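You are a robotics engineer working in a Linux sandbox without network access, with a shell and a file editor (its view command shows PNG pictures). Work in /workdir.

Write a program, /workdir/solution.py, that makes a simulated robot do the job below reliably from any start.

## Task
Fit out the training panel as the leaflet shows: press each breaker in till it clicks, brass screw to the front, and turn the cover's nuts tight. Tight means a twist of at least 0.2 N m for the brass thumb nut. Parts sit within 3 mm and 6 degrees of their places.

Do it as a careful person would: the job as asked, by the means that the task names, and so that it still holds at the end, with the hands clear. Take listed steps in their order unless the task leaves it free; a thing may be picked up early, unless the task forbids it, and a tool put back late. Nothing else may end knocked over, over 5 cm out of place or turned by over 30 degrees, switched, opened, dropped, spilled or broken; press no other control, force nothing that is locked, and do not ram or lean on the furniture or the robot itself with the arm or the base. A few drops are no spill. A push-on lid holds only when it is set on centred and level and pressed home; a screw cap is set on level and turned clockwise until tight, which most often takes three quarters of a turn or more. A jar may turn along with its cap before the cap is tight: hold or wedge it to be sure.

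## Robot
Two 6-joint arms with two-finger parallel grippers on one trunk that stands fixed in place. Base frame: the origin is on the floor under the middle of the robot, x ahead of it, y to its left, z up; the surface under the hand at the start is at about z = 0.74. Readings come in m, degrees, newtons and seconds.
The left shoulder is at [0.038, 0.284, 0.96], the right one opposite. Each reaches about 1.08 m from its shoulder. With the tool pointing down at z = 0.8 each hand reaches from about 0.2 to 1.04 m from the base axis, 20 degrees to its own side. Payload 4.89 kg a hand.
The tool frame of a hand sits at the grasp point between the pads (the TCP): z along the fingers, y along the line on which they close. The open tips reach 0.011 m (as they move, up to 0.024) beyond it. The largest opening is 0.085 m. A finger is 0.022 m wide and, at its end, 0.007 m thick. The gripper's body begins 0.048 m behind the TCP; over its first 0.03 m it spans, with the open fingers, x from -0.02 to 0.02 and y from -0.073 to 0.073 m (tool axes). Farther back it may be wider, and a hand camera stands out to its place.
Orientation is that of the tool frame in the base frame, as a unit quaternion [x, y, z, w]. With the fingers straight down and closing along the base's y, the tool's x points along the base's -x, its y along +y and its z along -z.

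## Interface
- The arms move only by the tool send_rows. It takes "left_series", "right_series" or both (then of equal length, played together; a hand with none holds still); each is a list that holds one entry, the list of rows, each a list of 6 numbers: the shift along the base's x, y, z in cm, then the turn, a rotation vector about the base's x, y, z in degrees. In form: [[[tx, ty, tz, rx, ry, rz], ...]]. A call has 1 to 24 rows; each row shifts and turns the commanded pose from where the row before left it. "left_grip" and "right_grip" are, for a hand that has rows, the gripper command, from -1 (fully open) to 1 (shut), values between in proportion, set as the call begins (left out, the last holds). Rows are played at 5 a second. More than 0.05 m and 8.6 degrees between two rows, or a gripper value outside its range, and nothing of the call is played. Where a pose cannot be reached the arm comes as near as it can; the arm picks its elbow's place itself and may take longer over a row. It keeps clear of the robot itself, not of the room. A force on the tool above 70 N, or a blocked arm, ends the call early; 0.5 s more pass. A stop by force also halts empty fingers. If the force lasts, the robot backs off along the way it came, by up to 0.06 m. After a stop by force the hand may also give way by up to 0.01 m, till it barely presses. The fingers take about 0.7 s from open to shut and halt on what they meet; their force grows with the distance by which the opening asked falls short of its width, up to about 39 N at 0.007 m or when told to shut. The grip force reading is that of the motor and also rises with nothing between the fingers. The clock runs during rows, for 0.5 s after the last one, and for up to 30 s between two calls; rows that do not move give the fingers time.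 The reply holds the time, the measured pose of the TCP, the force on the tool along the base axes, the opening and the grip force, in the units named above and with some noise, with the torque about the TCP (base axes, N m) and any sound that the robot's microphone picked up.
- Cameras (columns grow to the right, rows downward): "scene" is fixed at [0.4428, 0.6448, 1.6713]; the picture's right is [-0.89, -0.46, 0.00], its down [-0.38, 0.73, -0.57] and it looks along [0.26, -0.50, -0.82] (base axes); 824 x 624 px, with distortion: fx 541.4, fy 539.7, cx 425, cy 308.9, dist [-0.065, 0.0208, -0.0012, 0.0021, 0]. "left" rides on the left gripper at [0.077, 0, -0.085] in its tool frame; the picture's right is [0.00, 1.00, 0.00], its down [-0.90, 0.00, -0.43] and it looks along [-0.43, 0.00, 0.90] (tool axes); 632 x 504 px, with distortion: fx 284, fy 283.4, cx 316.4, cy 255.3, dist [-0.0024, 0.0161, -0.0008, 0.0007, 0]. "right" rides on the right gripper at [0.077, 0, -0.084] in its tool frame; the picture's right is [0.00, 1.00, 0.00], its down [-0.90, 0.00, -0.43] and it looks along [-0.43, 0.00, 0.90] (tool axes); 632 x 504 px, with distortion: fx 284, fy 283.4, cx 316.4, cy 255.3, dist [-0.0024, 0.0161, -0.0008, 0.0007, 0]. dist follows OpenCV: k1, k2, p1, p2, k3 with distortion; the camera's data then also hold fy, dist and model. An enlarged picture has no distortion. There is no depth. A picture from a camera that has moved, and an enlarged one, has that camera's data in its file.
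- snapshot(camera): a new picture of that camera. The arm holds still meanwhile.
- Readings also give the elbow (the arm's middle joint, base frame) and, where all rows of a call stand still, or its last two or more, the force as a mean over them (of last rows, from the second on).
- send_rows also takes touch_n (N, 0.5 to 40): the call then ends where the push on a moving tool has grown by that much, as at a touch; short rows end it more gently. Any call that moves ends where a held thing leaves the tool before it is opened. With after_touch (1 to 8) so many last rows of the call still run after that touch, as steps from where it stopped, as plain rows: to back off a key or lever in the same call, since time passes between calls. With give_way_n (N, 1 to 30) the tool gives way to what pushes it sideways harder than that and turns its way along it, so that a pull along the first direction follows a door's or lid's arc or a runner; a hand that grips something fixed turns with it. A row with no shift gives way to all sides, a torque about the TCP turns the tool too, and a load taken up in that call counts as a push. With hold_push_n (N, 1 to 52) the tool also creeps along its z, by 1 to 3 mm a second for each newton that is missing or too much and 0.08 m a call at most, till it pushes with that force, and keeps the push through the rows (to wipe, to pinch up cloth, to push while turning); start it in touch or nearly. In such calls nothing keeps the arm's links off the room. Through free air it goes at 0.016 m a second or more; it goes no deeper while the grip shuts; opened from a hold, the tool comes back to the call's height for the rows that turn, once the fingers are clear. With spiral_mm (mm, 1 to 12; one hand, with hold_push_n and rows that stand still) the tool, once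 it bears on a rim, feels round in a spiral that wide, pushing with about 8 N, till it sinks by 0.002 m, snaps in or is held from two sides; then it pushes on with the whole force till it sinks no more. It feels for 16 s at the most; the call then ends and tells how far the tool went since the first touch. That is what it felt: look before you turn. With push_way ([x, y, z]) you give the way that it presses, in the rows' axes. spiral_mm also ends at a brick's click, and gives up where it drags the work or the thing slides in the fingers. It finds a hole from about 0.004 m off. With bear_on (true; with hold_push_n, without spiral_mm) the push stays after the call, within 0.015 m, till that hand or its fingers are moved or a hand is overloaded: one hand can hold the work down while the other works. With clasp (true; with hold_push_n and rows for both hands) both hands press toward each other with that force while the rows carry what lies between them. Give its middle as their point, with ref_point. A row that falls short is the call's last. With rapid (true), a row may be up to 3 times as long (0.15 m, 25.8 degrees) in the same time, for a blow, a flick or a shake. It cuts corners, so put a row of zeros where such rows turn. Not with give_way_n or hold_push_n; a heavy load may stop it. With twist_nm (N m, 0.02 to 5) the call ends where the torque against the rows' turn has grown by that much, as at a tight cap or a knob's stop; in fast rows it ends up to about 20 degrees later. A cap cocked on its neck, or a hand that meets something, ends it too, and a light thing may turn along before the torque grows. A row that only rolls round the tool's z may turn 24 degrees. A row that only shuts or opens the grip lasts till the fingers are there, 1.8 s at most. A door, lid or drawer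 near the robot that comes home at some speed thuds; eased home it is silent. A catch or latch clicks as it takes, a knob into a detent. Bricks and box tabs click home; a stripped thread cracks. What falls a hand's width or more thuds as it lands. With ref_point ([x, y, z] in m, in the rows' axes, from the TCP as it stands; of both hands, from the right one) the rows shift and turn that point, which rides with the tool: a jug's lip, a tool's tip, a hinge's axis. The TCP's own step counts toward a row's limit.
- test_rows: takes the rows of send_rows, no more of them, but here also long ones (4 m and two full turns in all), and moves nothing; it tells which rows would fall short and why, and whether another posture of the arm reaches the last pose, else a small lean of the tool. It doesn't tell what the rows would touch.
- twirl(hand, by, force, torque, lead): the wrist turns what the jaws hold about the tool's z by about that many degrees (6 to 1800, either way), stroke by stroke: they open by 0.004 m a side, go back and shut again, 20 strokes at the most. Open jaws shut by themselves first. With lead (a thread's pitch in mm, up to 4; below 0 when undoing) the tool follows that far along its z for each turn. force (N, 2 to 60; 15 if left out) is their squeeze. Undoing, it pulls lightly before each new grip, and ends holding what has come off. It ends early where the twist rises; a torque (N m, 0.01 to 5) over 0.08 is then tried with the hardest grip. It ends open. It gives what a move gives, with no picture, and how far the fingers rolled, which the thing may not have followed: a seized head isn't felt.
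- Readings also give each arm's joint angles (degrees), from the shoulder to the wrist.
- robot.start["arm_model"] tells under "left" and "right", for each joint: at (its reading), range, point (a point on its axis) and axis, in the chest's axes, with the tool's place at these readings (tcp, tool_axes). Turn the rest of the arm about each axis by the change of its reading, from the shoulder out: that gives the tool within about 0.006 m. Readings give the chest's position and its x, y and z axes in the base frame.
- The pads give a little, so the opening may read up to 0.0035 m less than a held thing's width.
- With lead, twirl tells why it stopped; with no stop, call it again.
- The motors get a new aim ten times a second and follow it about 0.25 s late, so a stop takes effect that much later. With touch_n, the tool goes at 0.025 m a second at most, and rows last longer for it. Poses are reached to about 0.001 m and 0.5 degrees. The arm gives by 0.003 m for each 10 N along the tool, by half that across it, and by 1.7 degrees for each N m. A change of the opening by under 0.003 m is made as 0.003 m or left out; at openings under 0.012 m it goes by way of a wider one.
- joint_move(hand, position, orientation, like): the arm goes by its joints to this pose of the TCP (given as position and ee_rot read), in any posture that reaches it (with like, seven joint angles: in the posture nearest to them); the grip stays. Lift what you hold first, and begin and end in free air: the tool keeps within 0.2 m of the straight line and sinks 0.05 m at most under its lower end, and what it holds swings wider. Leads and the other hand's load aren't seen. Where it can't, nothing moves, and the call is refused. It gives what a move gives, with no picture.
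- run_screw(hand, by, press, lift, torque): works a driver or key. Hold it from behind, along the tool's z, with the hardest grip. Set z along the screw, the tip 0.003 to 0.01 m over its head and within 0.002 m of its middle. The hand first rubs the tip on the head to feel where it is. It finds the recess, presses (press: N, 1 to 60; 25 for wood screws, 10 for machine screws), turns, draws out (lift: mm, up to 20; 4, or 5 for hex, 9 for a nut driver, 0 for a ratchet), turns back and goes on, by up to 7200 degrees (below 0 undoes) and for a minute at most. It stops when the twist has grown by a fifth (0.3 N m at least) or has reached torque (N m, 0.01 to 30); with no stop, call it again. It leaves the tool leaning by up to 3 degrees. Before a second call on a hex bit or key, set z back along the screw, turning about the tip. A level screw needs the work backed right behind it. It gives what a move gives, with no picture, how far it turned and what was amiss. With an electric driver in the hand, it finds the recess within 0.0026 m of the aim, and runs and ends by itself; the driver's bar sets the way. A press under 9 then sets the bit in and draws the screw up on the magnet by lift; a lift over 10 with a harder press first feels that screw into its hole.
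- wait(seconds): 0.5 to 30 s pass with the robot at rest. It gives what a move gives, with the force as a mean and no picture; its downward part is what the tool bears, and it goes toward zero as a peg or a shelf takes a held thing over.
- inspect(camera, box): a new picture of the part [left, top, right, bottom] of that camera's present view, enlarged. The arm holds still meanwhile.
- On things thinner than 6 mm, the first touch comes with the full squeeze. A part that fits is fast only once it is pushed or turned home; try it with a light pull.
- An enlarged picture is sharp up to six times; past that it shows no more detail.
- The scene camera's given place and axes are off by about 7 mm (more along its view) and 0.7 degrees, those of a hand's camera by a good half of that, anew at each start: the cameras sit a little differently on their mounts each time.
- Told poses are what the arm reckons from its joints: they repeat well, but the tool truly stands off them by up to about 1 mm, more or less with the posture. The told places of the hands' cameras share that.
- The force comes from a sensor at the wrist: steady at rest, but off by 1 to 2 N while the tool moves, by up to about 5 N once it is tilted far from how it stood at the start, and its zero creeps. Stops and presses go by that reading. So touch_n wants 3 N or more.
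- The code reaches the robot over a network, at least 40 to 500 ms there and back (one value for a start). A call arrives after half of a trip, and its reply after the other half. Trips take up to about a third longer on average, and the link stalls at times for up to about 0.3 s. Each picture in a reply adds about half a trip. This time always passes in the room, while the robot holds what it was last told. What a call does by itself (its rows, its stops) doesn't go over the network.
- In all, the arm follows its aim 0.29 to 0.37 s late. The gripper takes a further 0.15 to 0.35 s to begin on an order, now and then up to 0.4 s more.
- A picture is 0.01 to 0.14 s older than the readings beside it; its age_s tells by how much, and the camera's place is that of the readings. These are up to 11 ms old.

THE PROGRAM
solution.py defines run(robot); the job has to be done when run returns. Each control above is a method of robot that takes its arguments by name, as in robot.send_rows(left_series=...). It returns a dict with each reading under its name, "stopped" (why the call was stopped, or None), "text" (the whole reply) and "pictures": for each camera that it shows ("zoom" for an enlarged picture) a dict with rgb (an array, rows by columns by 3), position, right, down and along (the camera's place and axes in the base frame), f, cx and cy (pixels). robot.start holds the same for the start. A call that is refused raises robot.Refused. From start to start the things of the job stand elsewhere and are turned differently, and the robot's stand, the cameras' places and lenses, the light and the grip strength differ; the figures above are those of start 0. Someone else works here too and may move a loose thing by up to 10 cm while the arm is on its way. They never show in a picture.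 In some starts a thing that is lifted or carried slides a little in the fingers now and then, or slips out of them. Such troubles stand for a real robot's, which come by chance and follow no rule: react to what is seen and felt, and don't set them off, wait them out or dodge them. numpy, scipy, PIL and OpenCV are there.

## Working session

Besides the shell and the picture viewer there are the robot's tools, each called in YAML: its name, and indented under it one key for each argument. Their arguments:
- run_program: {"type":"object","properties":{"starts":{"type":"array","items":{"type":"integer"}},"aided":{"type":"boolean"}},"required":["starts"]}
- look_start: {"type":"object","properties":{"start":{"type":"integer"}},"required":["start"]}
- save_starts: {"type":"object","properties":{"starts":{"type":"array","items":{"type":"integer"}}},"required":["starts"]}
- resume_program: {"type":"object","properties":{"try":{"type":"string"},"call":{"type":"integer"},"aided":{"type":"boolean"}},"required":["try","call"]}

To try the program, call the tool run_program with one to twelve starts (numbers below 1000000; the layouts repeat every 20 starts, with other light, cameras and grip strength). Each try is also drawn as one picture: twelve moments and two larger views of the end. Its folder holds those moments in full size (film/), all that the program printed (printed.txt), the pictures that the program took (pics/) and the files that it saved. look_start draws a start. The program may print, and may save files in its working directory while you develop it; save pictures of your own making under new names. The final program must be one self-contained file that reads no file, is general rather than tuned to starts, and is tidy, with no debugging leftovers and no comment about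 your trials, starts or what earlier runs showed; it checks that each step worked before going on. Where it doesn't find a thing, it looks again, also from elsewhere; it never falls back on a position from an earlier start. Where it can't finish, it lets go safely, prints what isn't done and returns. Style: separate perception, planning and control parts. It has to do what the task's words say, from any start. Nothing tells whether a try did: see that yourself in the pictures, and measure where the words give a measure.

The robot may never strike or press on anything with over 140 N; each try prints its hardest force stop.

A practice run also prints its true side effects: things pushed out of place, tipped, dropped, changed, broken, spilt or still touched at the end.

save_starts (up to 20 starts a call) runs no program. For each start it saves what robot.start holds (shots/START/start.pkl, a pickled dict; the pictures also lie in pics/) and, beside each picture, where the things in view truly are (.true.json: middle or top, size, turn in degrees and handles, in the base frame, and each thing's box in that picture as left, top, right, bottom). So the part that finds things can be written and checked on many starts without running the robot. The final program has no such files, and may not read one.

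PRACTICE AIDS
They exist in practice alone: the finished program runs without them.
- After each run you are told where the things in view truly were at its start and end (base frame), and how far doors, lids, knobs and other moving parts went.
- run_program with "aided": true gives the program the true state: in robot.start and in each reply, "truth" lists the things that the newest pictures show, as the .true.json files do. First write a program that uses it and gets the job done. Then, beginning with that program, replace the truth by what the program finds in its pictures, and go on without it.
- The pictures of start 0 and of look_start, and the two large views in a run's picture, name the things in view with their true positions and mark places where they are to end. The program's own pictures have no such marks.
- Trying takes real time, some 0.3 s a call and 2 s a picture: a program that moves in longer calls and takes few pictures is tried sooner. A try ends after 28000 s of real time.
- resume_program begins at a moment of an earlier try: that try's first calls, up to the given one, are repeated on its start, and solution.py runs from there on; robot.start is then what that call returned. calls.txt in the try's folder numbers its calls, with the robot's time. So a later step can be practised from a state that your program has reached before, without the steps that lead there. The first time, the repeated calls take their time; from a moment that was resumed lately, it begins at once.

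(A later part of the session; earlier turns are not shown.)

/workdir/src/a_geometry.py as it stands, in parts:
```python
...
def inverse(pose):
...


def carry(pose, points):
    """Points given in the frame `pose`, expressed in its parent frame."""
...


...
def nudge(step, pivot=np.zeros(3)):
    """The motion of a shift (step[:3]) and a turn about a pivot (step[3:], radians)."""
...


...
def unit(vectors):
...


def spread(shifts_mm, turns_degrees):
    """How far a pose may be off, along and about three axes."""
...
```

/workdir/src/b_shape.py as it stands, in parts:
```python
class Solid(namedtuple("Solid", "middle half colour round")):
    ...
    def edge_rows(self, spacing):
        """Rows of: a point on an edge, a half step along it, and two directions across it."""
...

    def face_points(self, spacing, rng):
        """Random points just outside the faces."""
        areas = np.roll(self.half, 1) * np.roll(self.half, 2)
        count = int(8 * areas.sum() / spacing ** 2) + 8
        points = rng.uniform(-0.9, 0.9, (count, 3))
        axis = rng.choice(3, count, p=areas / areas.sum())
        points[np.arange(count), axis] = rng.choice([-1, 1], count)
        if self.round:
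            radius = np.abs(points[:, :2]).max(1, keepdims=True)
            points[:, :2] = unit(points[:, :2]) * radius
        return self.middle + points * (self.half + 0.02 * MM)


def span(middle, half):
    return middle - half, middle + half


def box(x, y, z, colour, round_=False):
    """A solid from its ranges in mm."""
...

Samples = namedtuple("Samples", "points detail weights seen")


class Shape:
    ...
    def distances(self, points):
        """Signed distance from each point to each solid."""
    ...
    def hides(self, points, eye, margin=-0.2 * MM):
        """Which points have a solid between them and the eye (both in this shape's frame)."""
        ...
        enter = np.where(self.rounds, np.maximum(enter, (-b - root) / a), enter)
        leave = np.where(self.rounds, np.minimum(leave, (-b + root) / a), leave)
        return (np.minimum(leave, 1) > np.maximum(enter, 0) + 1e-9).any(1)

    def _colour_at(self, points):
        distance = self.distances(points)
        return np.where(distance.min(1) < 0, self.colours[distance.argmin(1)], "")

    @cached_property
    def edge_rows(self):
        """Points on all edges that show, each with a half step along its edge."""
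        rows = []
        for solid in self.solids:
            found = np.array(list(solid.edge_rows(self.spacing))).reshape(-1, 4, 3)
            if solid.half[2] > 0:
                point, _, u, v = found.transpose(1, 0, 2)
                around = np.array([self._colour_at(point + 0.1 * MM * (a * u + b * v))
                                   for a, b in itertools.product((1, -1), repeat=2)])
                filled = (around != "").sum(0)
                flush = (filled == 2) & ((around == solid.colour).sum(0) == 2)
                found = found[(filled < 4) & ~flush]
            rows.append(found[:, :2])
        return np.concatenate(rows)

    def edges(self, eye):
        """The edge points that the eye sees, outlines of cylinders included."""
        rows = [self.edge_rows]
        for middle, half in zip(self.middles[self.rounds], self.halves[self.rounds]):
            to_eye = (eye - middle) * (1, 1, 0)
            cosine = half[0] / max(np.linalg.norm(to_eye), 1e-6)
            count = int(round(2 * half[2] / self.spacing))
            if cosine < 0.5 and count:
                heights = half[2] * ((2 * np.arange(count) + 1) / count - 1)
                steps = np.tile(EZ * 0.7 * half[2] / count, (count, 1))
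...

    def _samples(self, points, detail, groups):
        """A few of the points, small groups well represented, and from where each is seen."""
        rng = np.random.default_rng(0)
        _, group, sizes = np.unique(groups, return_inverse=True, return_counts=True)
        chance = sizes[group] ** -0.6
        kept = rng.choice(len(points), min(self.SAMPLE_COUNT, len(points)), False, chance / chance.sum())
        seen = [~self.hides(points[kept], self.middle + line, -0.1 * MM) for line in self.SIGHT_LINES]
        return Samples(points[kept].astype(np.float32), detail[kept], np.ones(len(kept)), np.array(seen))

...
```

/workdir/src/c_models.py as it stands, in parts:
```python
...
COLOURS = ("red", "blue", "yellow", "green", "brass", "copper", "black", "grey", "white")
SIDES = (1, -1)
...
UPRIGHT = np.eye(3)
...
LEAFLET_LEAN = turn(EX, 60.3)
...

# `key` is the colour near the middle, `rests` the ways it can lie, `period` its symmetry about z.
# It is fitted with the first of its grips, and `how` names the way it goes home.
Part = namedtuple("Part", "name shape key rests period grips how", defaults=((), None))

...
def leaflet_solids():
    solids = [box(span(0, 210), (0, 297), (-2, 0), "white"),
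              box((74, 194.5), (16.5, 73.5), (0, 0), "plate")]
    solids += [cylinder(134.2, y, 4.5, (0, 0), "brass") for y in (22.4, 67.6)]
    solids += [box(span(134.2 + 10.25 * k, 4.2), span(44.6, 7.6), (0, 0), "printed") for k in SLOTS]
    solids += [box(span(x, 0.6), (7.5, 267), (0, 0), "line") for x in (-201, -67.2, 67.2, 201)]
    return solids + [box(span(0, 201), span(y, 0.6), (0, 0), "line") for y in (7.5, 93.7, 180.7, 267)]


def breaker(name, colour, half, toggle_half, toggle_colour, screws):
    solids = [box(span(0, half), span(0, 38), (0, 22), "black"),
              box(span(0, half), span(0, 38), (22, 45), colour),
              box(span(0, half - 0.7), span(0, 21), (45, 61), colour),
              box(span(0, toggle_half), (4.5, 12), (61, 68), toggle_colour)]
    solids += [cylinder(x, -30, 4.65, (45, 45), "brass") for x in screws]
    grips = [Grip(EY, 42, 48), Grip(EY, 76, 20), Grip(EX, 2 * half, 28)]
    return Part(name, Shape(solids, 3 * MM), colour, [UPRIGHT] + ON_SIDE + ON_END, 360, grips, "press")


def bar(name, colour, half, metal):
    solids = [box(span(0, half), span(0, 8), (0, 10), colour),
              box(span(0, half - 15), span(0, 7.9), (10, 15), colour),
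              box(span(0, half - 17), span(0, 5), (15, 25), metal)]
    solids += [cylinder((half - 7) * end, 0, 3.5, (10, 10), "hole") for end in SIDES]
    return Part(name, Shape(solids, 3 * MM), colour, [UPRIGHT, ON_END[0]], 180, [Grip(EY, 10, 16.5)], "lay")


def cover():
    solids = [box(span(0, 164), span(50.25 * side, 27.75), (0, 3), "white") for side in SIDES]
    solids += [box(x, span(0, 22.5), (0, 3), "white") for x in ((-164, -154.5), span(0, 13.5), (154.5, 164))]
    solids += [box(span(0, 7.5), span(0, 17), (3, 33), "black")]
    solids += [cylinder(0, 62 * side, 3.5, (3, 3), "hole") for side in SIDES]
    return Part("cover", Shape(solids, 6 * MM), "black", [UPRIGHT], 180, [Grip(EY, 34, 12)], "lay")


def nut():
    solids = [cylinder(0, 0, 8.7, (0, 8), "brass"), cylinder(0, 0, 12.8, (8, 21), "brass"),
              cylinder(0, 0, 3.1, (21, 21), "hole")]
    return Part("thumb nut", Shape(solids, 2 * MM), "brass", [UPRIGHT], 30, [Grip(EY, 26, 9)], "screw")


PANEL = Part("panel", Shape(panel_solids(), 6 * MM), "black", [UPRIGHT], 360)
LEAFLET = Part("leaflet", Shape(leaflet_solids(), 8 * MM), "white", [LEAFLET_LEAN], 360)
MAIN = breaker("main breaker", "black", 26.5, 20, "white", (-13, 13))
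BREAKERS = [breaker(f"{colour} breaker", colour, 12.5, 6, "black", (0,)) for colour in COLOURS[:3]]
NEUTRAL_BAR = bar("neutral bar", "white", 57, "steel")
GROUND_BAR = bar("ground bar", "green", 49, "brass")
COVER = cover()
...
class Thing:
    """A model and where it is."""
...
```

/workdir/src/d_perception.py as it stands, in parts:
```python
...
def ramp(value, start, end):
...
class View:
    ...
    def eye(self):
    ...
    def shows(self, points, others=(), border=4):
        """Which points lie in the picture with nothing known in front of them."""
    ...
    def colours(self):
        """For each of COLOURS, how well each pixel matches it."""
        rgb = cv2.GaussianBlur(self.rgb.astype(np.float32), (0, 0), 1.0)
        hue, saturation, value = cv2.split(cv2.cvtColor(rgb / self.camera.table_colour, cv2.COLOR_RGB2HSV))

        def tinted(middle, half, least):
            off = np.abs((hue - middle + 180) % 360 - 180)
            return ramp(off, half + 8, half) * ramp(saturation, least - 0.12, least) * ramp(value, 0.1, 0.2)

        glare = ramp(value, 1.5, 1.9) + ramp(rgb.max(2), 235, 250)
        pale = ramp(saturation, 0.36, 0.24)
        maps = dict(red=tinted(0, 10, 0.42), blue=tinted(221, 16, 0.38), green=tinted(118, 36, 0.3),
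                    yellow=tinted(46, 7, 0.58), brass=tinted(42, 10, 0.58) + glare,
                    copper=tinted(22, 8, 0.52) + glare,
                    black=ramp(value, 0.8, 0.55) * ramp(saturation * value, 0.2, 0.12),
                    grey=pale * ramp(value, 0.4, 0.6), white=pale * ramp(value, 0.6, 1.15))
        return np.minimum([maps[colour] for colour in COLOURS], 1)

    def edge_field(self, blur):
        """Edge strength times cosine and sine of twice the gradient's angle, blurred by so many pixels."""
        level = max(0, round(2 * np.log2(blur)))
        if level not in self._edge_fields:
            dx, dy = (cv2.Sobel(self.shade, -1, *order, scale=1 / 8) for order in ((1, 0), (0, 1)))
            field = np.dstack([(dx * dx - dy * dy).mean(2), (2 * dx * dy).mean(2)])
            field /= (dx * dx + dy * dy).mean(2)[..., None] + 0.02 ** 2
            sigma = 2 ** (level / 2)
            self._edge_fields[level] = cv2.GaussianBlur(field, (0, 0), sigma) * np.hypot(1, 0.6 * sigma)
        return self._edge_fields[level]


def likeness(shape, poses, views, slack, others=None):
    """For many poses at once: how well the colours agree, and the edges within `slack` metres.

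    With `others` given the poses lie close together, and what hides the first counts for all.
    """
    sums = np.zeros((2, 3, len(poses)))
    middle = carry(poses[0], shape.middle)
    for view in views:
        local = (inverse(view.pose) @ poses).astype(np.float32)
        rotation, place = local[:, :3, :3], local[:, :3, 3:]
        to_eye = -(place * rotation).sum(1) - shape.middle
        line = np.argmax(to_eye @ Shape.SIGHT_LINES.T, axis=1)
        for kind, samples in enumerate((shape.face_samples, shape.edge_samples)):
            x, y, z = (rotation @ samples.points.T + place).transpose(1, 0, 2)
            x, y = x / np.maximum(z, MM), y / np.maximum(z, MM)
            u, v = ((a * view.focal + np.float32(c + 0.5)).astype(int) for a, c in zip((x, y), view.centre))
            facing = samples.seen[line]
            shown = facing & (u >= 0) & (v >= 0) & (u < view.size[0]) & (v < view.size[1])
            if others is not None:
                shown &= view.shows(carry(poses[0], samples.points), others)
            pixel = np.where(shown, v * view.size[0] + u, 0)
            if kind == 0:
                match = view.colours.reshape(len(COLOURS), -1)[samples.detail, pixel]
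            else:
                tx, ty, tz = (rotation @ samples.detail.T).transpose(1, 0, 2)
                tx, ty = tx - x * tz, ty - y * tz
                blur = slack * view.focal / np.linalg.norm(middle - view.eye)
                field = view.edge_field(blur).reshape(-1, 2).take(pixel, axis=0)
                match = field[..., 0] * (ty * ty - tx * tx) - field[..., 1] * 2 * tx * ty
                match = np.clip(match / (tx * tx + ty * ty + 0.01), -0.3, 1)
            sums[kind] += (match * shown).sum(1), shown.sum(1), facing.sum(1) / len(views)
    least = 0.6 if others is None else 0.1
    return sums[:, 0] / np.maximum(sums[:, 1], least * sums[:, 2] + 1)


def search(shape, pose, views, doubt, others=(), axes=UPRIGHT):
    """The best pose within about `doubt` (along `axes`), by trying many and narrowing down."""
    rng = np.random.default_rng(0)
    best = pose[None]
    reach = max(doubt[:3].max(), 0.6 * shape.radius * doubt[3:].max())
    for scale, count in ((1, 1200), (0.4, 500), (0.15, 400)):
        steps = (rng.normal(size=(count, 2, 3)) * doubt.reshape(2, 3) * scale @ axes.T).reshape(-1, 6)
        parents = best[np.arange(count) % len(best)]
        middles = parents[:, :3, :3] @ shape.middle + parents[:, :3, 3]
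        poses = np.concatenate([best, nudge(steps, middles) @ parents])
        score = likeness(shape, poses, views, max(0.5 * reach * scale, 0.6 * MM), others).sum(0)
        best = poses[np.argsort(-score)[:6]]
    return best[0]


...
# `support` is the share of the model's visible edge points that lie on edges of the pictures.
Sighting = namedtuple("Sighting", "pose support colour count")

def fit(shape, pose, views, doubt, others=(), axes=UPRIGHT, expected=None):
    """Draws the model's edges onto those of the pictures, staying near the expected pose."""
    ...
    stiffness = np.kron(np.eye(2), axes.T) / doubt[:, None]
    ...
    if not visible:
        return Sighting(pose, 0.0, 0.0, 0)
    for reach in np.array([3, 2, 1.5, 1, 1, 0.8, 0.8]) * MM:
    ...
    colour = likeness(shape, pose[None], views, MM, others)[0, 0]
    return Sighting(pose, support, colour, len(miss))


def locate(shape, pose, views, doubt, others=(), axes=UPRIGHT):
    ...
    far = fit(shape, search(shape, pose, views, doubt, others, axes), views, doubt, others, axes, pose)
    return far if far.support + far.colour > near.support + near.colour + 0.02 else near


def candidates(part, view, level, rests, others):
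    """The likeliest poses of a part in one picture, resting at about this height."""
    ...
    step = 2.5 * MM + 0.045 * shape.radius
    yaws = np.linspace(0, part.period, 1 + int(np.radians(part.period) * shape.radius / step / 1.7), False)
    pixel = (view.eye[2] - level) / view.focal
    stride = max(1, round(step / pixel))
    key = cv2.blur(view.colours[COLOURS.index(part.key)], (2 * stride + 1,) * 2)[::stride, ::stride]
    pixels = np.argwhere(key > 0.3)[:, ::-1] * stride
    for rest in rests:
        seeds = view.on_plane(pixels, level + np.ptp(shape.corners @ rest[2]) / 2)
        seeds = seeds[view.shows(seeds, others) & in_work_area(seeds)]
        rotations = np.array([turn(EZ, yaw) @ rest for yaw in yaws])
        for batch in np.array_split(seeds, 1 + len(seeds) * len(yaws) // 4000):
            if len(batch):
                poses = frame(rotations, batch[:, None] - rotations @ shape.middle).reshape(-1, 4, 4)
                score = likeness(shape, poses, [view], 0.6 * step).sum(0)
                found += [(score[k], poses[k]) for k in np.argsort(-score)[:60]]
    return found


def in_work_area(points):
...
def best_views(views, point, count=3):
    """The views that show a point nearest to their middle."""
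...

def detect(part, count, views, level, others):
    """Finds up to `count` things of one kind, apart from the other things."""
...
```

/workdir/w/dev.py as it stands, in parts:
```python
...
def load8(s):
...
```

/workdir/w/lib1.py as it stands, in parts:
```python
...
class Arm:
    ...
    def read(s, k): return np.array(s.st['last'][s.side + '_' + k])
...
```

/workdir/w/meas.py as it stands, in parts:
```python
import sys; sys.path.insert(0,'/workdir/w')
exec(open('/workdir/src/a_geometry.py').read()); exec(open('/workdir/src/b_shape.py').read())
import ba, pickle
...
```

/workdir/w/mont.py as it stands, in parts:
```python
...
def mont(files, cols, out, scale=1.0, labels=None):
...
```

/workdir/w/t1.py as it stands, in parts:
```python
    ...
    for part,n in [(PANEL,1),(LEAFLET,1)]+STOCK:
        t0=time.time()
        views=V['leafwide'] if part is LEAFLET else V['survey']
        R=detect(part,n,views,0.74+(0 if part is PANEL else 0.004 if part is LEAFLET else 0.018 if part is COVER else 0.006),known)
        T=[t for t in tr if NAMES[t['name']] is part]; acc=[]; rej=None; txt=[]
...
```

View /workdir/w/a.png

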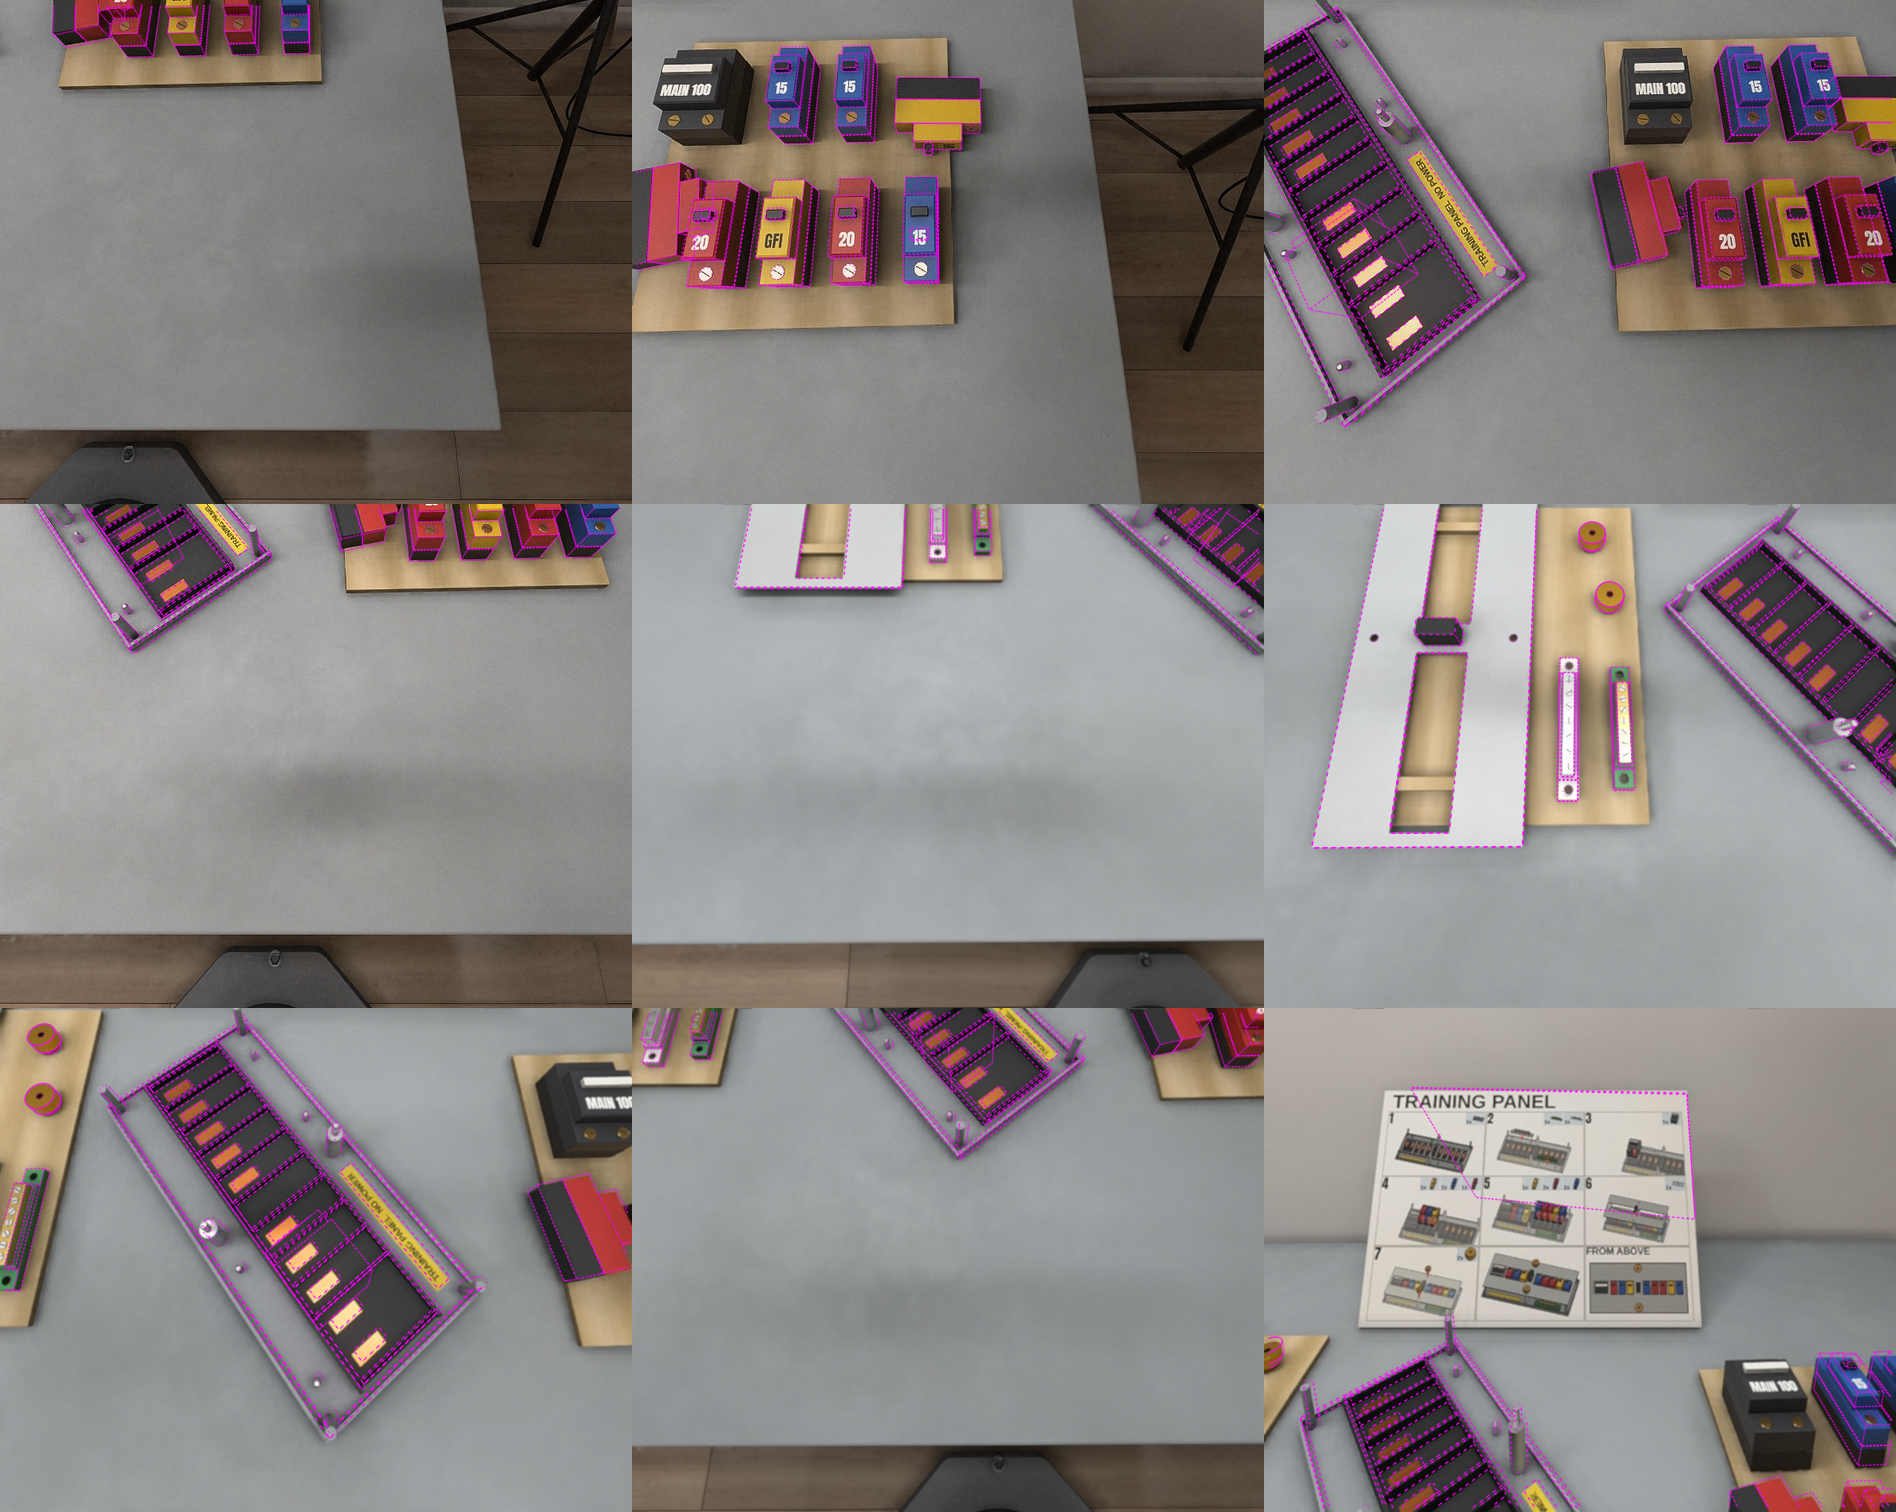

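```bash
cd /workdir && python3 - <<'E'
import re
p='src/b_shape.py'; s=open(p).read()
s=s.replace('''Samples = namedtuple("Samples", "points detail weights seen")
''','''# `detail` is a colour or an edge's direction; `seen` tells, per line of sight, which points count.
Samples = namedtuple("Samples", "points detail seen")
''')
s=s.replace("Samples(points[kept].astype(np.float32), detail[kept], np.ones(len(kept)), np.array(seen))","Samples(points[kept].astype(np.float32), detail[kept], np.array(seen))")
s=s.replace('''        for solid in self.solids:
            found = np.array(list(solid.edge_rows''','''        for solid in (solid for solid in self.solids if solid.colour != "text"):
            found = np.array(list(solid.edge_rows''')
open(p,'w').write(s)
p='src/c_models.py'; s=open(p).read()
s=s.replace('''toggle_colour)]
''','''toggle_colour),
              box(span(0, half - 3), (-17, -2), (61, 61), "text")]
''')
s=s.replace("`period` its symmetry about z.","`yaws` the range of turns to try.").replace("rests period grips","rests yaws grips")
s=s.replace("ON_END, 360, grips","ON_END, (0, 360), grips").replace("ON_END[0]], 180,","ON_END[0]], (0, 180),").replace("[UPRIGHT], 180,","[UPRIGHT], (0, 180),").replace("[UPRIGHT], 30,","[UPRIGHT], (0, 1),").replace("[UPRIGHT], 360)","[UPRIGHT], (0, 360))").replace("[LEAFLET_LEAN], 360)","[LEAFLET_LEAN], (-150, -30))")
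open(p,'w').write(s)
p='src/d_perception.py'; s=open(p).read()
s=s.replace('''    yaws = np.linspace(0, part.period, 1 + int(np.radians(part.period) * shape.radius / step / 1.7), False)
''','''    yaws = np.linspace(*part.yaws, 1 + int(np.radians(np.ptp(part.yaws)) * shape.radius / step / 1.7), False)
''')
s=s.replace('''[::stride, ::stride]
    pixels = np.argwhere(key > 0.3)[:, ::-1] * stride
''','''
    busy = cv2.blur(np.linalg.norm(view.edge_field(1.5), axis=2) ** 2, (int(0.08 / pixel),) * 2)
    pixels = np.argwhere(((key > 0.3) & (busy > 0.015))[::stride, ::stride])[:, ::-1] * stride
''')
s=s.replace('''        seeds = seeds[view.shows(seeds, others) & in_work_area(seeds)]
''','''        seeds = seeds[view.shows(seeds, others) & in_work_area(seeds)]
        for thing in others:
            seeds = seeds[~thing.encloses(seeds, 5 * MM)]
''')
s=s.replace('''                score = likeness(shape, poses, [view], 0.6 * step).sum(0)
''','''                score = likeness(shape, poses, [view], 0.6 * step).prod(0)
''')
open(p,'w').write(s)
p='src/c_models.py'; s=open(p).read()
s=s.rstrip()+'''

    def encloses(self, points, margin):
        local = carry(inverse(self.pose), points)
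        return ((local > self.shape.low - margin) & (local < self.shape.high + margin)).all(-1)


'''
open(p,'w').write(s)
E
cd w && sed -i "s/part.period/PER/g; s/        t0=time.time()/        t0=time.time(); PER=np.ptp(part.yaws) if part is not LEAFLET else 360/" t1.py && cat > par.sh <<'E'
#!/bin/bash
# usage: par.sh script starts...
s=$1; shift
export OMP_NUM_THREADS=1 OPENBLAS_NUM_THREADS=1
printf "%s\n" "$@" | xargs -P2 -I{} sh -c "python3 $s {} > /tmp/out_{}.txt 2>&1"
for i in "$@"; do cat /tmp/out_$i.txt; done
E
chmod +x par.sh; time ./par.sh t1.py 13 0 4 5
```

```text
13 panel          4.6s [0.59 0.86 e3 y0 t1/0] | next 0.37 0.61
13 leaflet        0.8s [0.68 0.66 e21 y0 t59/0] | next 0.54 0.75
13 cover          1.2s [0.71 0.96 e3 y0 t1/0] | next 0.29 0.65
13 red breaker    1.9s [0.78 0.85 e7 y-0 t1/0] [0.76 0.74 e9 y0 t1/0] [0.72 0.72 e8 y-0 t1/0] | next 0.31 0.53
13 blue breaker   2.3s [0.91 0.90 e8 y-6 t91/90] [0.78 0.74 e8 y-0 t1/0] [0.50 0.94 e20 y-131 t90/90] | next 0.65 0.74
13 yellow breaker 1.6s [0.85 0.94 e8 y180 t1/0] [0.90 0.76 e8 y-0 t1/0] | next None
13 main breaker   4.7s [0.63 0.73 e7 y0 t2/0] | next 0.39 0.51
13 ground bar     1.1s [0.65 0.39 e1 y-0 t1/0] | next 0.48 0.35
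13 thumb nut      1.6s [0.64 0.94 e2 y-0 t4/0] [0.57 0.88 e2 y-0 t4/0] | next None
13 neutral bar    6.0s [0.54 0.89 e513 y22 t4/0] | next 0.47 0.86
0 panel          4.4s [0.54 0.92 e5 y1 t0/0] | next 0.32 0.64
0 leaflet        0.8s [0.49 0.59 e42 y-3 t59/0] | next 0.43 0.65
0 cover          1.2s [0.92 0.99 e7 y0 t1/0] | next 0.16 0.66
0 red breaker    3.2s [0.82 0.76 e3 y0 t1/0] [0.71 0.80 e3 y0 t0/0] [0.57 0.93 e5 y178 t85/90] | next 0.43 0.78
0 blue breaker   2.1s [0.87 0.67 e3 y0 t1/0] [0.85 0.67 e2 y0 t1/0] [0.83 0.58 e3 y0 t0/0] | next 0.38 0.64
0 yellow breaker 2.3s [0.83 0.94 e2 y-84 t90/90] [0.84 0.80 e3 y-180 t0/0] | next 0.50 0.70
0 main breaker   9.5s [0.67 0.89 e511 y44 t90/0] | next 0.65 0.82
0 ground bar     1.2s [0.73 0.46 e7 y0 t1/0] | next 0.40 0.28
0 thumb nut      1.1s [0.87 0.94 e8 y-0 t2/0] [0.83 0.95 e8 y-0 t3/0] | next 0.42 0.15
0 neutral bar    5.2s [0.71 0.61 e8 y-0 t1/0] | next 0.29 0.61
4 panel          4.0s [0.53 0.93 e2 y-0 t1/0] | next 0.37 0.70
4 leaflet        0.7s [0.71 0.68 e25 y1 t60/0] | next 0.53 0.82
4 cover          1.1s [0.89 0.98 e4 y0 t0/0] | next 0.47 0.72
4 red breaker    3.0s [0.73 0.78 e4 y-0 t3/0] [0.72 0.77 e5 y-0 t0/0] [0.73 0.69 e4 y-0 t1/0] | next 0.40 0.43
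4 blue breaker   2.1s [0.72 0.61 e4 y-0 t1/0] [0.75 0.57 e5 y179 t3/0] [0.63 0.64 e5 y-0 t1/0] | next 0.41 0.53
4 yellow breaker 2.2s [0.79 0.89 e5 y-0 t1/0] [0.62 0.77 e4 y-1 t0/0] | next 0.32 0.68
4 main breaker   5.0s [0.60 0.75 e5 y-0 t0/0] | next 0.42 0.92
4 ground bar     1.4s [0.63 0.34 e2 y0 t14/14] | next None
4 thumb nut      1.3s [0.86 0.97 e4 y0 t0/0] [0.80 0.95 e3 y0 t1/0] | next 0.36 0.01
4 neutral bar    5.3s [0.37 0.98 e609 y85 t86/0] | next 0.71 0.53
5 panel          3.8s [0.69 0.91 e7 y0 t0/0] | next 0.44 0.64
5 leaflet        0.7s [0.58 0.80 e137 y0 t59/0] | next 0.66 0.70
5 cover          1.2s [0.88 0.97 e7 y-0 t0/0] | next 0.32 0.78
5 red breaker    1.9s [0.78 0.90 e9 y0 t0/0] [0.77 0.88 e11 y0 t6/0] [0.77 0.77 e10 y0 t1/0] | next 0.51 0.69
5 blue breaker   2.5s [0.78 0.99 e7 y-162 t102/90] [0.77 0.66 e9 y-0 t2/0] [0.73 0.62 e10 y0 t0/0] | next 0.47 0.69
5 yellow breaker 2.0s [0.87 0.87 e9 y0 t0/0] [0.75 0.71 e9 y-0 t1/0] | next 0.42 0.75
5 main breaker   5.6s [0.68 0.72 e8 y0 t1/0] | next 0.26 0.61
5 ground bar     1.0s [0.75 0.42 e7 y0 t0/0] | next None
5 thumb nut      1.7s [0.81 0.94 e6 y-0 t3/0] [0.85 0.85 e6 y0 t1/0] | next None
5 neutral bar    6.6s [0.40 0.89 e297 y83 t80/0] | next 0.47 0.81
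real	0m59.435s
user	1m47.256s
sys	0m4.760s
```

```bash
cd /workdir/w && cat > t2.py <<'E'
from dev import *
pal=dict(red=(0,0,255),blue=(255,0,0),yellow=(0,255,255),green=(0,255,0),brass=(0,160,200),copper=(0,100,255),black=(120,0,120),grey=(90,90,90),white=(255,255,255))
ims=[]
for s,k in ((4,1),(4,7),(5,0),(0,2)):
    V,cams,tr,st=load8(s); v=V['survey'][k]
    C=v.colours.copy(); C[COLOURS.index('grey')]*=0.8
    im=(np.array([pal[c] for c in COLOURS])[C.argmax(0)]*C.max(0)[...,None]).astype(np.uint8)
    e=np.clip(np.linalg.norm(v.edge_field(1),axis=2)*255,0,255).astype(np.uint8)
    ims+=[v.rgb[::-1,::-1,::-1],im[::-1,::-1],np.dstack([e]*3)[::-1,::-1]]
mont(ims,3,'a.png',scale=0.8)
E
python3 t2.py
```

```text
(no output)
```

View /workdir/w/a.png

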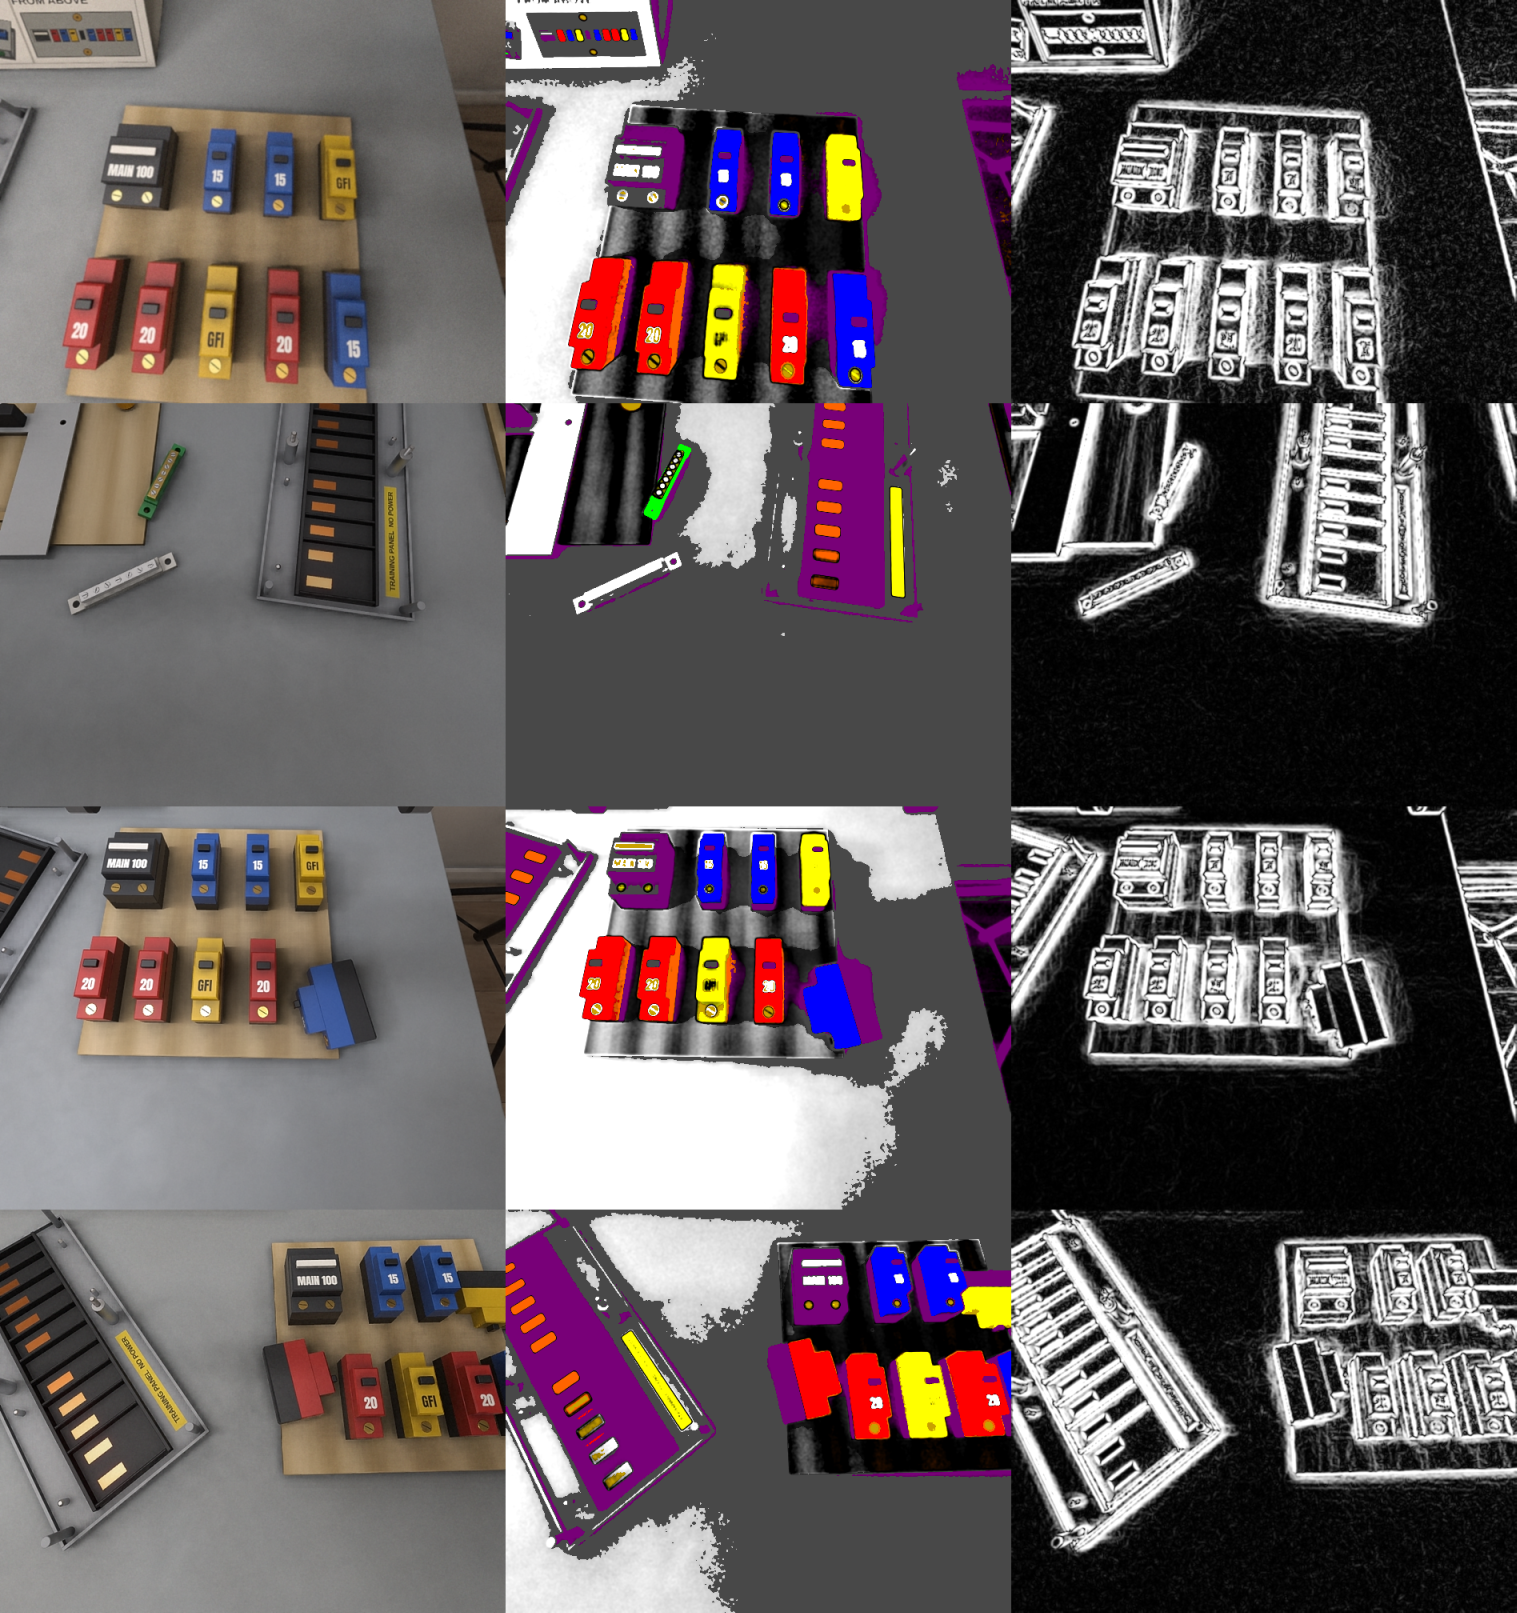

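```bash
cd /workdir && python3 - <<'E'
p='src/b_shape.py'; s=open(p).read()
a=s.index('    def _samples(self'); 
s=s[:a]+'''    def _samples(self, points, detail, groups, normals=None):
        """A few of the points, small groups well represented, and how much each shows from where."""
        _, group, sizes = np.unique(groups, return_inverse=True, return_counts=True)
        chance = sizes[group] ** -0.6
        kept = np.random.default_rng(0).choice(len(points), min(self.SAMPLE_COUNT, len(points)),
                                               replace=False, p=chance / chance.sum())
        seen = np.array([~self.hides(points[kept], self.middle + line, -0.01 * MM) for line in self.SIGHT_LINES])
        if normals is not None:
            seen = seen * np.maximum(self.SIGHT_LINES @ normals[kept].T, 0)
        return Samples(points[kept].astype(np.float32), detail[kept], seen.astype(np.float32))

    @cached_property
    def edge_samples(self):
        points, steps = self.edge_rows.transpose(1, 0, 2)
        return self._samples(points, unit(steps).astype(np.float32), np.zeros(len(points)))

    @cached_property
    def face_samples(self):
        rng = np.random.default_rng(0)
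        rows, colours = np.zeros((0, 2, 3)), np.zeros(0, int)
        for solid in self.solids:
            marked = (np.abs(rows[:, 0] - solid.middle) < solid.half + 0.1 * MM).all(1) & (solid.half[2] == 0)
            new = solid.face_rows(self.spacing / 2, rng)
            new = new[(self.distances(new[:, 0]).min(1) > 0) & (solid.colour in COLOURS)]
            rows = np.r_[rows[~marked], new]
            colours = np.r_[colours[~marked], [COLOURS.index(solid.colour) for _ in new]].astype(int)
        return self._samples(rows[:, 0], colours, colours, rows[:, 1])


'''
a=s.index('    def face_points'); b=s.index('def span')
s=s[:a]+'''    def face_rows(self, spacing, rng):
        """Rows of: a random point just outside a face, and the face's normal."""
        areas = np.roll(self.half, 1) * np.roll(self.half, 2)
        count = int(8 * areas.sum() / spacing ** 2) + 8
        normals = np.eye(3)[rng.choice(3, count, p=areas / areas.sum())] * rng.choice(SIDES, (count, 1))
        points = np.where(normals, normals, rng.uniform(-0.85, 0.85, (count, 3)))
        if self.round:
            points[:, :2] = unit(points[:, :2]) * np.abs(points[:, :2]).max(1, keepdims=True)
            normals = np.where(normals[:, 2:], normals, points * (1, 1, 0))
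        return np.stack([self.middle + points * (self.half + 0.05 * MM), normals], 1)


'''+s[b:]
s=s.replace("which points count.","how much each point counts.")
open(p,'w').write(s)

p='src/c_models.py'; s=open(p).read()
s=s.replace('(0, 3), "white")','(0, 3), "grey")').replace('(-2, 0), "white")','(-2, 0), "grey")').replace('8 * MM), "white"','8 * MM), "grey"')
s=s.replace('bar("ground bar", "green", 49, "brass")','bar("ground bar", "green", 49)').replace('bar("neutral bar", "white", 57, "steel")','bar("neutral bar", "white", 57)').replace('half, metal):','half):').replace('(15, 25), metal)','(15, 25), "metal")').replace('"steel"','"metal"')
open(p,'w').write(s)

p='src/d_perception.py'; s=open(p).read()
s=s.replace('''        pale = ramp(saturation, 0.36, 0.24)
''','''        pale = ramp(saturation, 0.36, 0.24)
        around = cv2.resize(cv2.medianBlur(self.rgb[::6, ::6].min(2), 25), tuple(self.size)) + 1.0
''')
s=s.replace("ramp(value, 0.8, 0.55)","ramp(value, 0.9, 0.6)").replace("white=pale * ramp(value, 0.6, 1.15)","white=pale * ramp(rgb.min(2) / around, 1.0, 1.2)")
a=s.index('    def edge_field'); b=s.index('def likeness')
s=s[:a]+'''    @cached_property
    def edges(self):
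        """Along thin edges: their strength times the cosine and sine of twice the gradient's angle."""
        dx, dy = (cv2.Sobel(self.shade, -1, *order, scale=1 / 8) for order in ((1, 0), (0, 1)))
        thin = cv2.Canny((dx * 1000).astype(np.int16), (dy * 1000).astype(np.int16), 15, 25, L2gradient=True)
        field = np.dstack([(dx * dx - dy * dy).mean(2), (2 * dx * dy).mean(2)])
        return field * ((thin > 0) / ((dx * dx + dy * dy).mean(2) + 0.025 ** 2))[..., None]

    def edge_field(self, blur):
        """The edges, spread by so many pixels."""
        level = max(0, round(2 * np.log2(blur)))
        if level not in self._edge_fields:
            sigma = 2 ** (level / 2)
            self._edge_fields[level] = cv2.GaussianBlur(self.edges, (0, 0), sigma) * (2.2 * sigma)
        return self._edge_fields[level]


'''+s[b:]
s=s.replace('''            facing = samples.seen[line]
            shown = facing & (u >= 0) & (v >= 0) & (u < view.size[0]) & (v < view.size[1])
''','''            shown = (u >= 0) & (v >= 0) & (u < view.size[0]) & (v < view.size[1])
''')
s=s.replace('''            sums[kind] += (match * shown).sum(1), shown.sum(1), facing.sum(1) / len(views)
''','''            weight = samples.seen[line]
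            sums[kind] += (match * weight * shown).sum(1), (weight * shown).sum(1), weight.sum(1) / len(views)
''')
s=s.replace("least * sums[:, 2] + 1)","least * sums[:, 2] + 0.1)")
s=s.replace("np.linalg.norm(view.edge_field(1.5), axis=2) ** 2, (int(0.08 / pixel),) * 2)","np.linalg.norm(view.edges, axis=2), (int(0.08 / pixel),) * 2)").replace("busy > 0.015","busy > 0.012")
s=s.replace("likeness(shape, poses, [view], 0.6 * step).prod(0)","merit(*likeness(shape, poses, [view], 0.6 * step))").replace("score = likeness(shape, poses, views, max(0.5 * reach * scale, 0.6 * MM), others).sum(0)","score = merit(*likeness(shape, poses, views, max(0.5 * reach * scale, 0.6 * MM), others))")
s=s.replace('''def search(''','''def merit(colour, edges):
    return (0.2 + 0.8 * colour) * edges


def search(''')
s=s.replace('''Sighting = namedtuple("Sighting", "pose support colour count")''','''Sighting = namedtuple("Sighting", "pose merit support colour count")''').replace("Sighting(pose, 0.0, 0.0, 0)","Sighting(pose, 0.0, 0.0, 0.0, 0)").replace("Sighting(pose, support, colour, len(miss))","Sighting(pose, merit(colour, support), support, colour, len(miss))").replace("far.support + far.colour > near.support + near.colour + 0.02","far.merit > near.merit + 0.02")
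a=s.index('def detect(')
s=s[:a]+'''def look_alikes(shape, pose):
    """The pose itself, and the same outline with front and back exchanged."""
    return pose, pose @ nudge(np.pi * np.r_[0, 0, 0, EZ], shape.middle)


def detect(part, count, views, level, others):
    """Finds up to `count` things of one kind, apart from the other things."""
    shape, others, found = part.shape, list(others), []
    doubt = spread(4, np.array([3, 3, 6]) * 0.05 / max(shape.radius, 0.05))
    ranked = sorted((c for view in views for c in candidates(part, view, level, part.rests, others)),
                    key=lambda candidate: -candidate[0])
    distinct = []
    for _, pose in ranked[:600]:
        thing = Thing(part, pose)
        if all(np.linalg.norm(thing.middle - other.middle) > 0.3 * shape.radius or gap(pose, other.pose)[1] > 30
               for other in distinct if len(distinct) < 40) and len(distinct) < 40:
            distinct.append(thing)
    measured = {}
    while distinct and len(found) < count:
        for k in distinct[:5]:
            if k not in measured:
                near = best_views(views, k.middle)
                measured[k] = fit(shape, search(shape, k.pose, near, doubt, others), near, spread(5, 5), others)
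        best = max((measured[k] for k in distinct if k in measured), key=lambda sighting: sighting.merit)
        near = best_views(views, carry(best.pose, shape.middle))
        best = max((fit(shape, pose, near, spread(5, 5), others) for pose in look_alikes(shape, best.pose)),
                   key=lambda sighting: sighting.merit)
        found.append(best)
        others.append(Thing(part, best.pose))
        distinct = [k for k in distinct if not others[-1].encloses(k.middle, 8 * MM)
                    and not (k in measured and others[-1].encloses(carry(measured[k].pose, shape.middle), 8 * MM))]
    return found


'''
open(p,'w').write(s)
E
cd w; sed -i 's/R=detect(part,n,/R=detect(part,n+1,/' t1.py;  time ./par.sh t1.py 13 0 4 5
```

```text
13 panel          4.2s [0.49 0.82 e2 y0 t1/0] | next 0.22 0.19
13 leaflet        0.6s [0.67 0.77 e21 y0 t59/0] | next 0.25 0.91
13 cover          1.1s [0.71 1.00 e3 y0 t1/0] | next 0.09 0.92
13 red breaker    1.6s [0.76 0.91 e9 y0 t0/0] [0.78 0.87 e7 y-0 t1/0] [0.73 0.87 e8 y-0 t1/0] | next 0.56 0.64
13 blue breaker   1.9s [0.93 0.97 e8 y-4 t90/90] [0.76 0.70 e8 y-0 t0/0] [0.68 1.00 e19 y-131 t91/90] | next 0.68 0.71
13 yellow breaker 1.3s [0.88 0.93 e8 y-0 t1/0] [0.86 0.86 e8 y-0 t1/0] | next None
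13 main breaker   5.8s [0.63 0.75 e7 y0 t2/0] | next 0.45 0.13
13 ground bar     0.6s [0.73 0.80 e6 y0 t2/0] | next None
13 thumb nut      1.4s [0.64 0.98 e2 y-0 t4/0] [0.58 0.94 e2 y0 t5/0] | next 0.79 0.24
13 neutral bar    1.9s [0.42 0.62 e260 y-71 t91/0] | next 0.45 0.73
0 panel          3.6s [0.67 0.92 e6 y1 t1/0] | next None
0 leaflet        0.6s [0.70 0.78 e28 y-0 t59/0] | next 0.45 0.78
0 cover          1.0s [0.92 1.00 e7 y0 t1/0] | next 0.18 0.87
0 red breaker    2.7s [0.82 0.75 e3 y0 t1/0] [0.71 0.78 e3 y0 t0/0] [0.59 0.94 e5 y178 t85/90] | next 0.29 0.77
0 blue breaker   1.7s [0.87 0.67 e3 y0 t1/0] [0.85 0.64 e2 y0 t1/0] [0.83 0.51 e3 y0 t0/0] | next None
0 yellow breaker 2.0s [0.82 0.98 e2 y25 t90/90] [0.88 0.86 e3 y0 t0/0] | next 0.47 0.78
0 main breaker   8.4s [0.77 0.97 e499 y-136 t91/0] | next 0.43 0.88
0 ground bar     0.8s [0.72 0.89 e7 y0 t1/0] | next None
0 thumb nut      1.2s [0.85 0.99 e8 y0 t3/0] [0.83 0.99 e8 y-0 t3/0] | next 0.41 0.09
0 neutral bar    1.5s [0.59 0.69 e12 y0 t3/0] | next 0.37 0.57
4 panel          3.5s [0.68 0.93 e3 y0 t0/0] | next 0.23 0.32
4 leaflet        0.6s [0.52 0.90 e138 y-3 t60/0] | next 0.00 0.00
4 cover          1.2s [0.89 1.00 e4 y0 t0/0] | next 0.23 0.84
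4 red breaker    2.4s [0.75 0.86 e4 y-0 t1/0] [0.72 0.79 e5 y-0 t0/0] [0.73 0.75 e4 y-0 t1/0] | next None
4 blue breaker   1.6s [0.71 0.71 e4 y-0 t1/0] [0.63 0.66 e4 y-0 t2/0] [0.75 0.58 e5 y-1 t1/0] | next None
4 yellow breaker 1.7s [0.79 0.96 e5 y-0 t1/0] [0.63 0.88 e4 y-1 t0/0] | next None
4 main breaker   5.4s [0.60 0.80 e5 y-0 t0/0] | next 0.57 1.00
4 ground bar     0.9s [0.65 0.84 e2 y0 t14/14] | next None
4 thumb nut      1.1s [0.85 0.97 e4 y0 t2/0] [0.80 0.97 e3 y0 t1/0] | next 0.98 0.95
4 neutral bar    1.6s [0.45 0.65 e366 y-27 t91/0] | next 0.69 0.30
5 panel          3.2s [0.69 0.88 e7 y0 t0/0] | next None
5 leaflet        0.7s [0.68 0.81 e16 y-0 t60/0] | next 0.34 0.93
5 cover          1.0s [0.87 1.00 e7 y-0 t0/0] | next 0.28 0.80
5 red breaker    1.3s [0.78 0.91 e9 y0 t0/0] [0.77 0.86 e10 y0 t1/0] [0.89 0.85 e7 y0 t1/0] | next None
5 blue breaker   2.2s [0.79 0.91 e7 y-151 t96/90] [0.73 0.65 e10 y0 t0/0] [0.80 0.66 e9 y-0 t2/0] | next 0.42 0.74
5 yellow breaker 1.5s [0.86 0.91 e9 y0 t1/0] [0.74 0.89 e9 y0 t1/0] | next None
5 main breaker   6.5s [0.68 0.75 e8 y0 t1/0] | next 0.33 0.91
5 ground bar     0.6s [0.75 0.91 e7 y0 t0/0] | next None
5 thumb nut      1.5s [0.80 0.97 e6 y0 t2/0] [0.81 0.98 e6 y0 t2/0] | next 0.43 0.07
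5 neutral bar    1.9s [0.46 0.69 e523 y90 t6/0] | next 0.45 0.76
real	0m45.397s
user	1m25.039s
sys	0m1.455s
```

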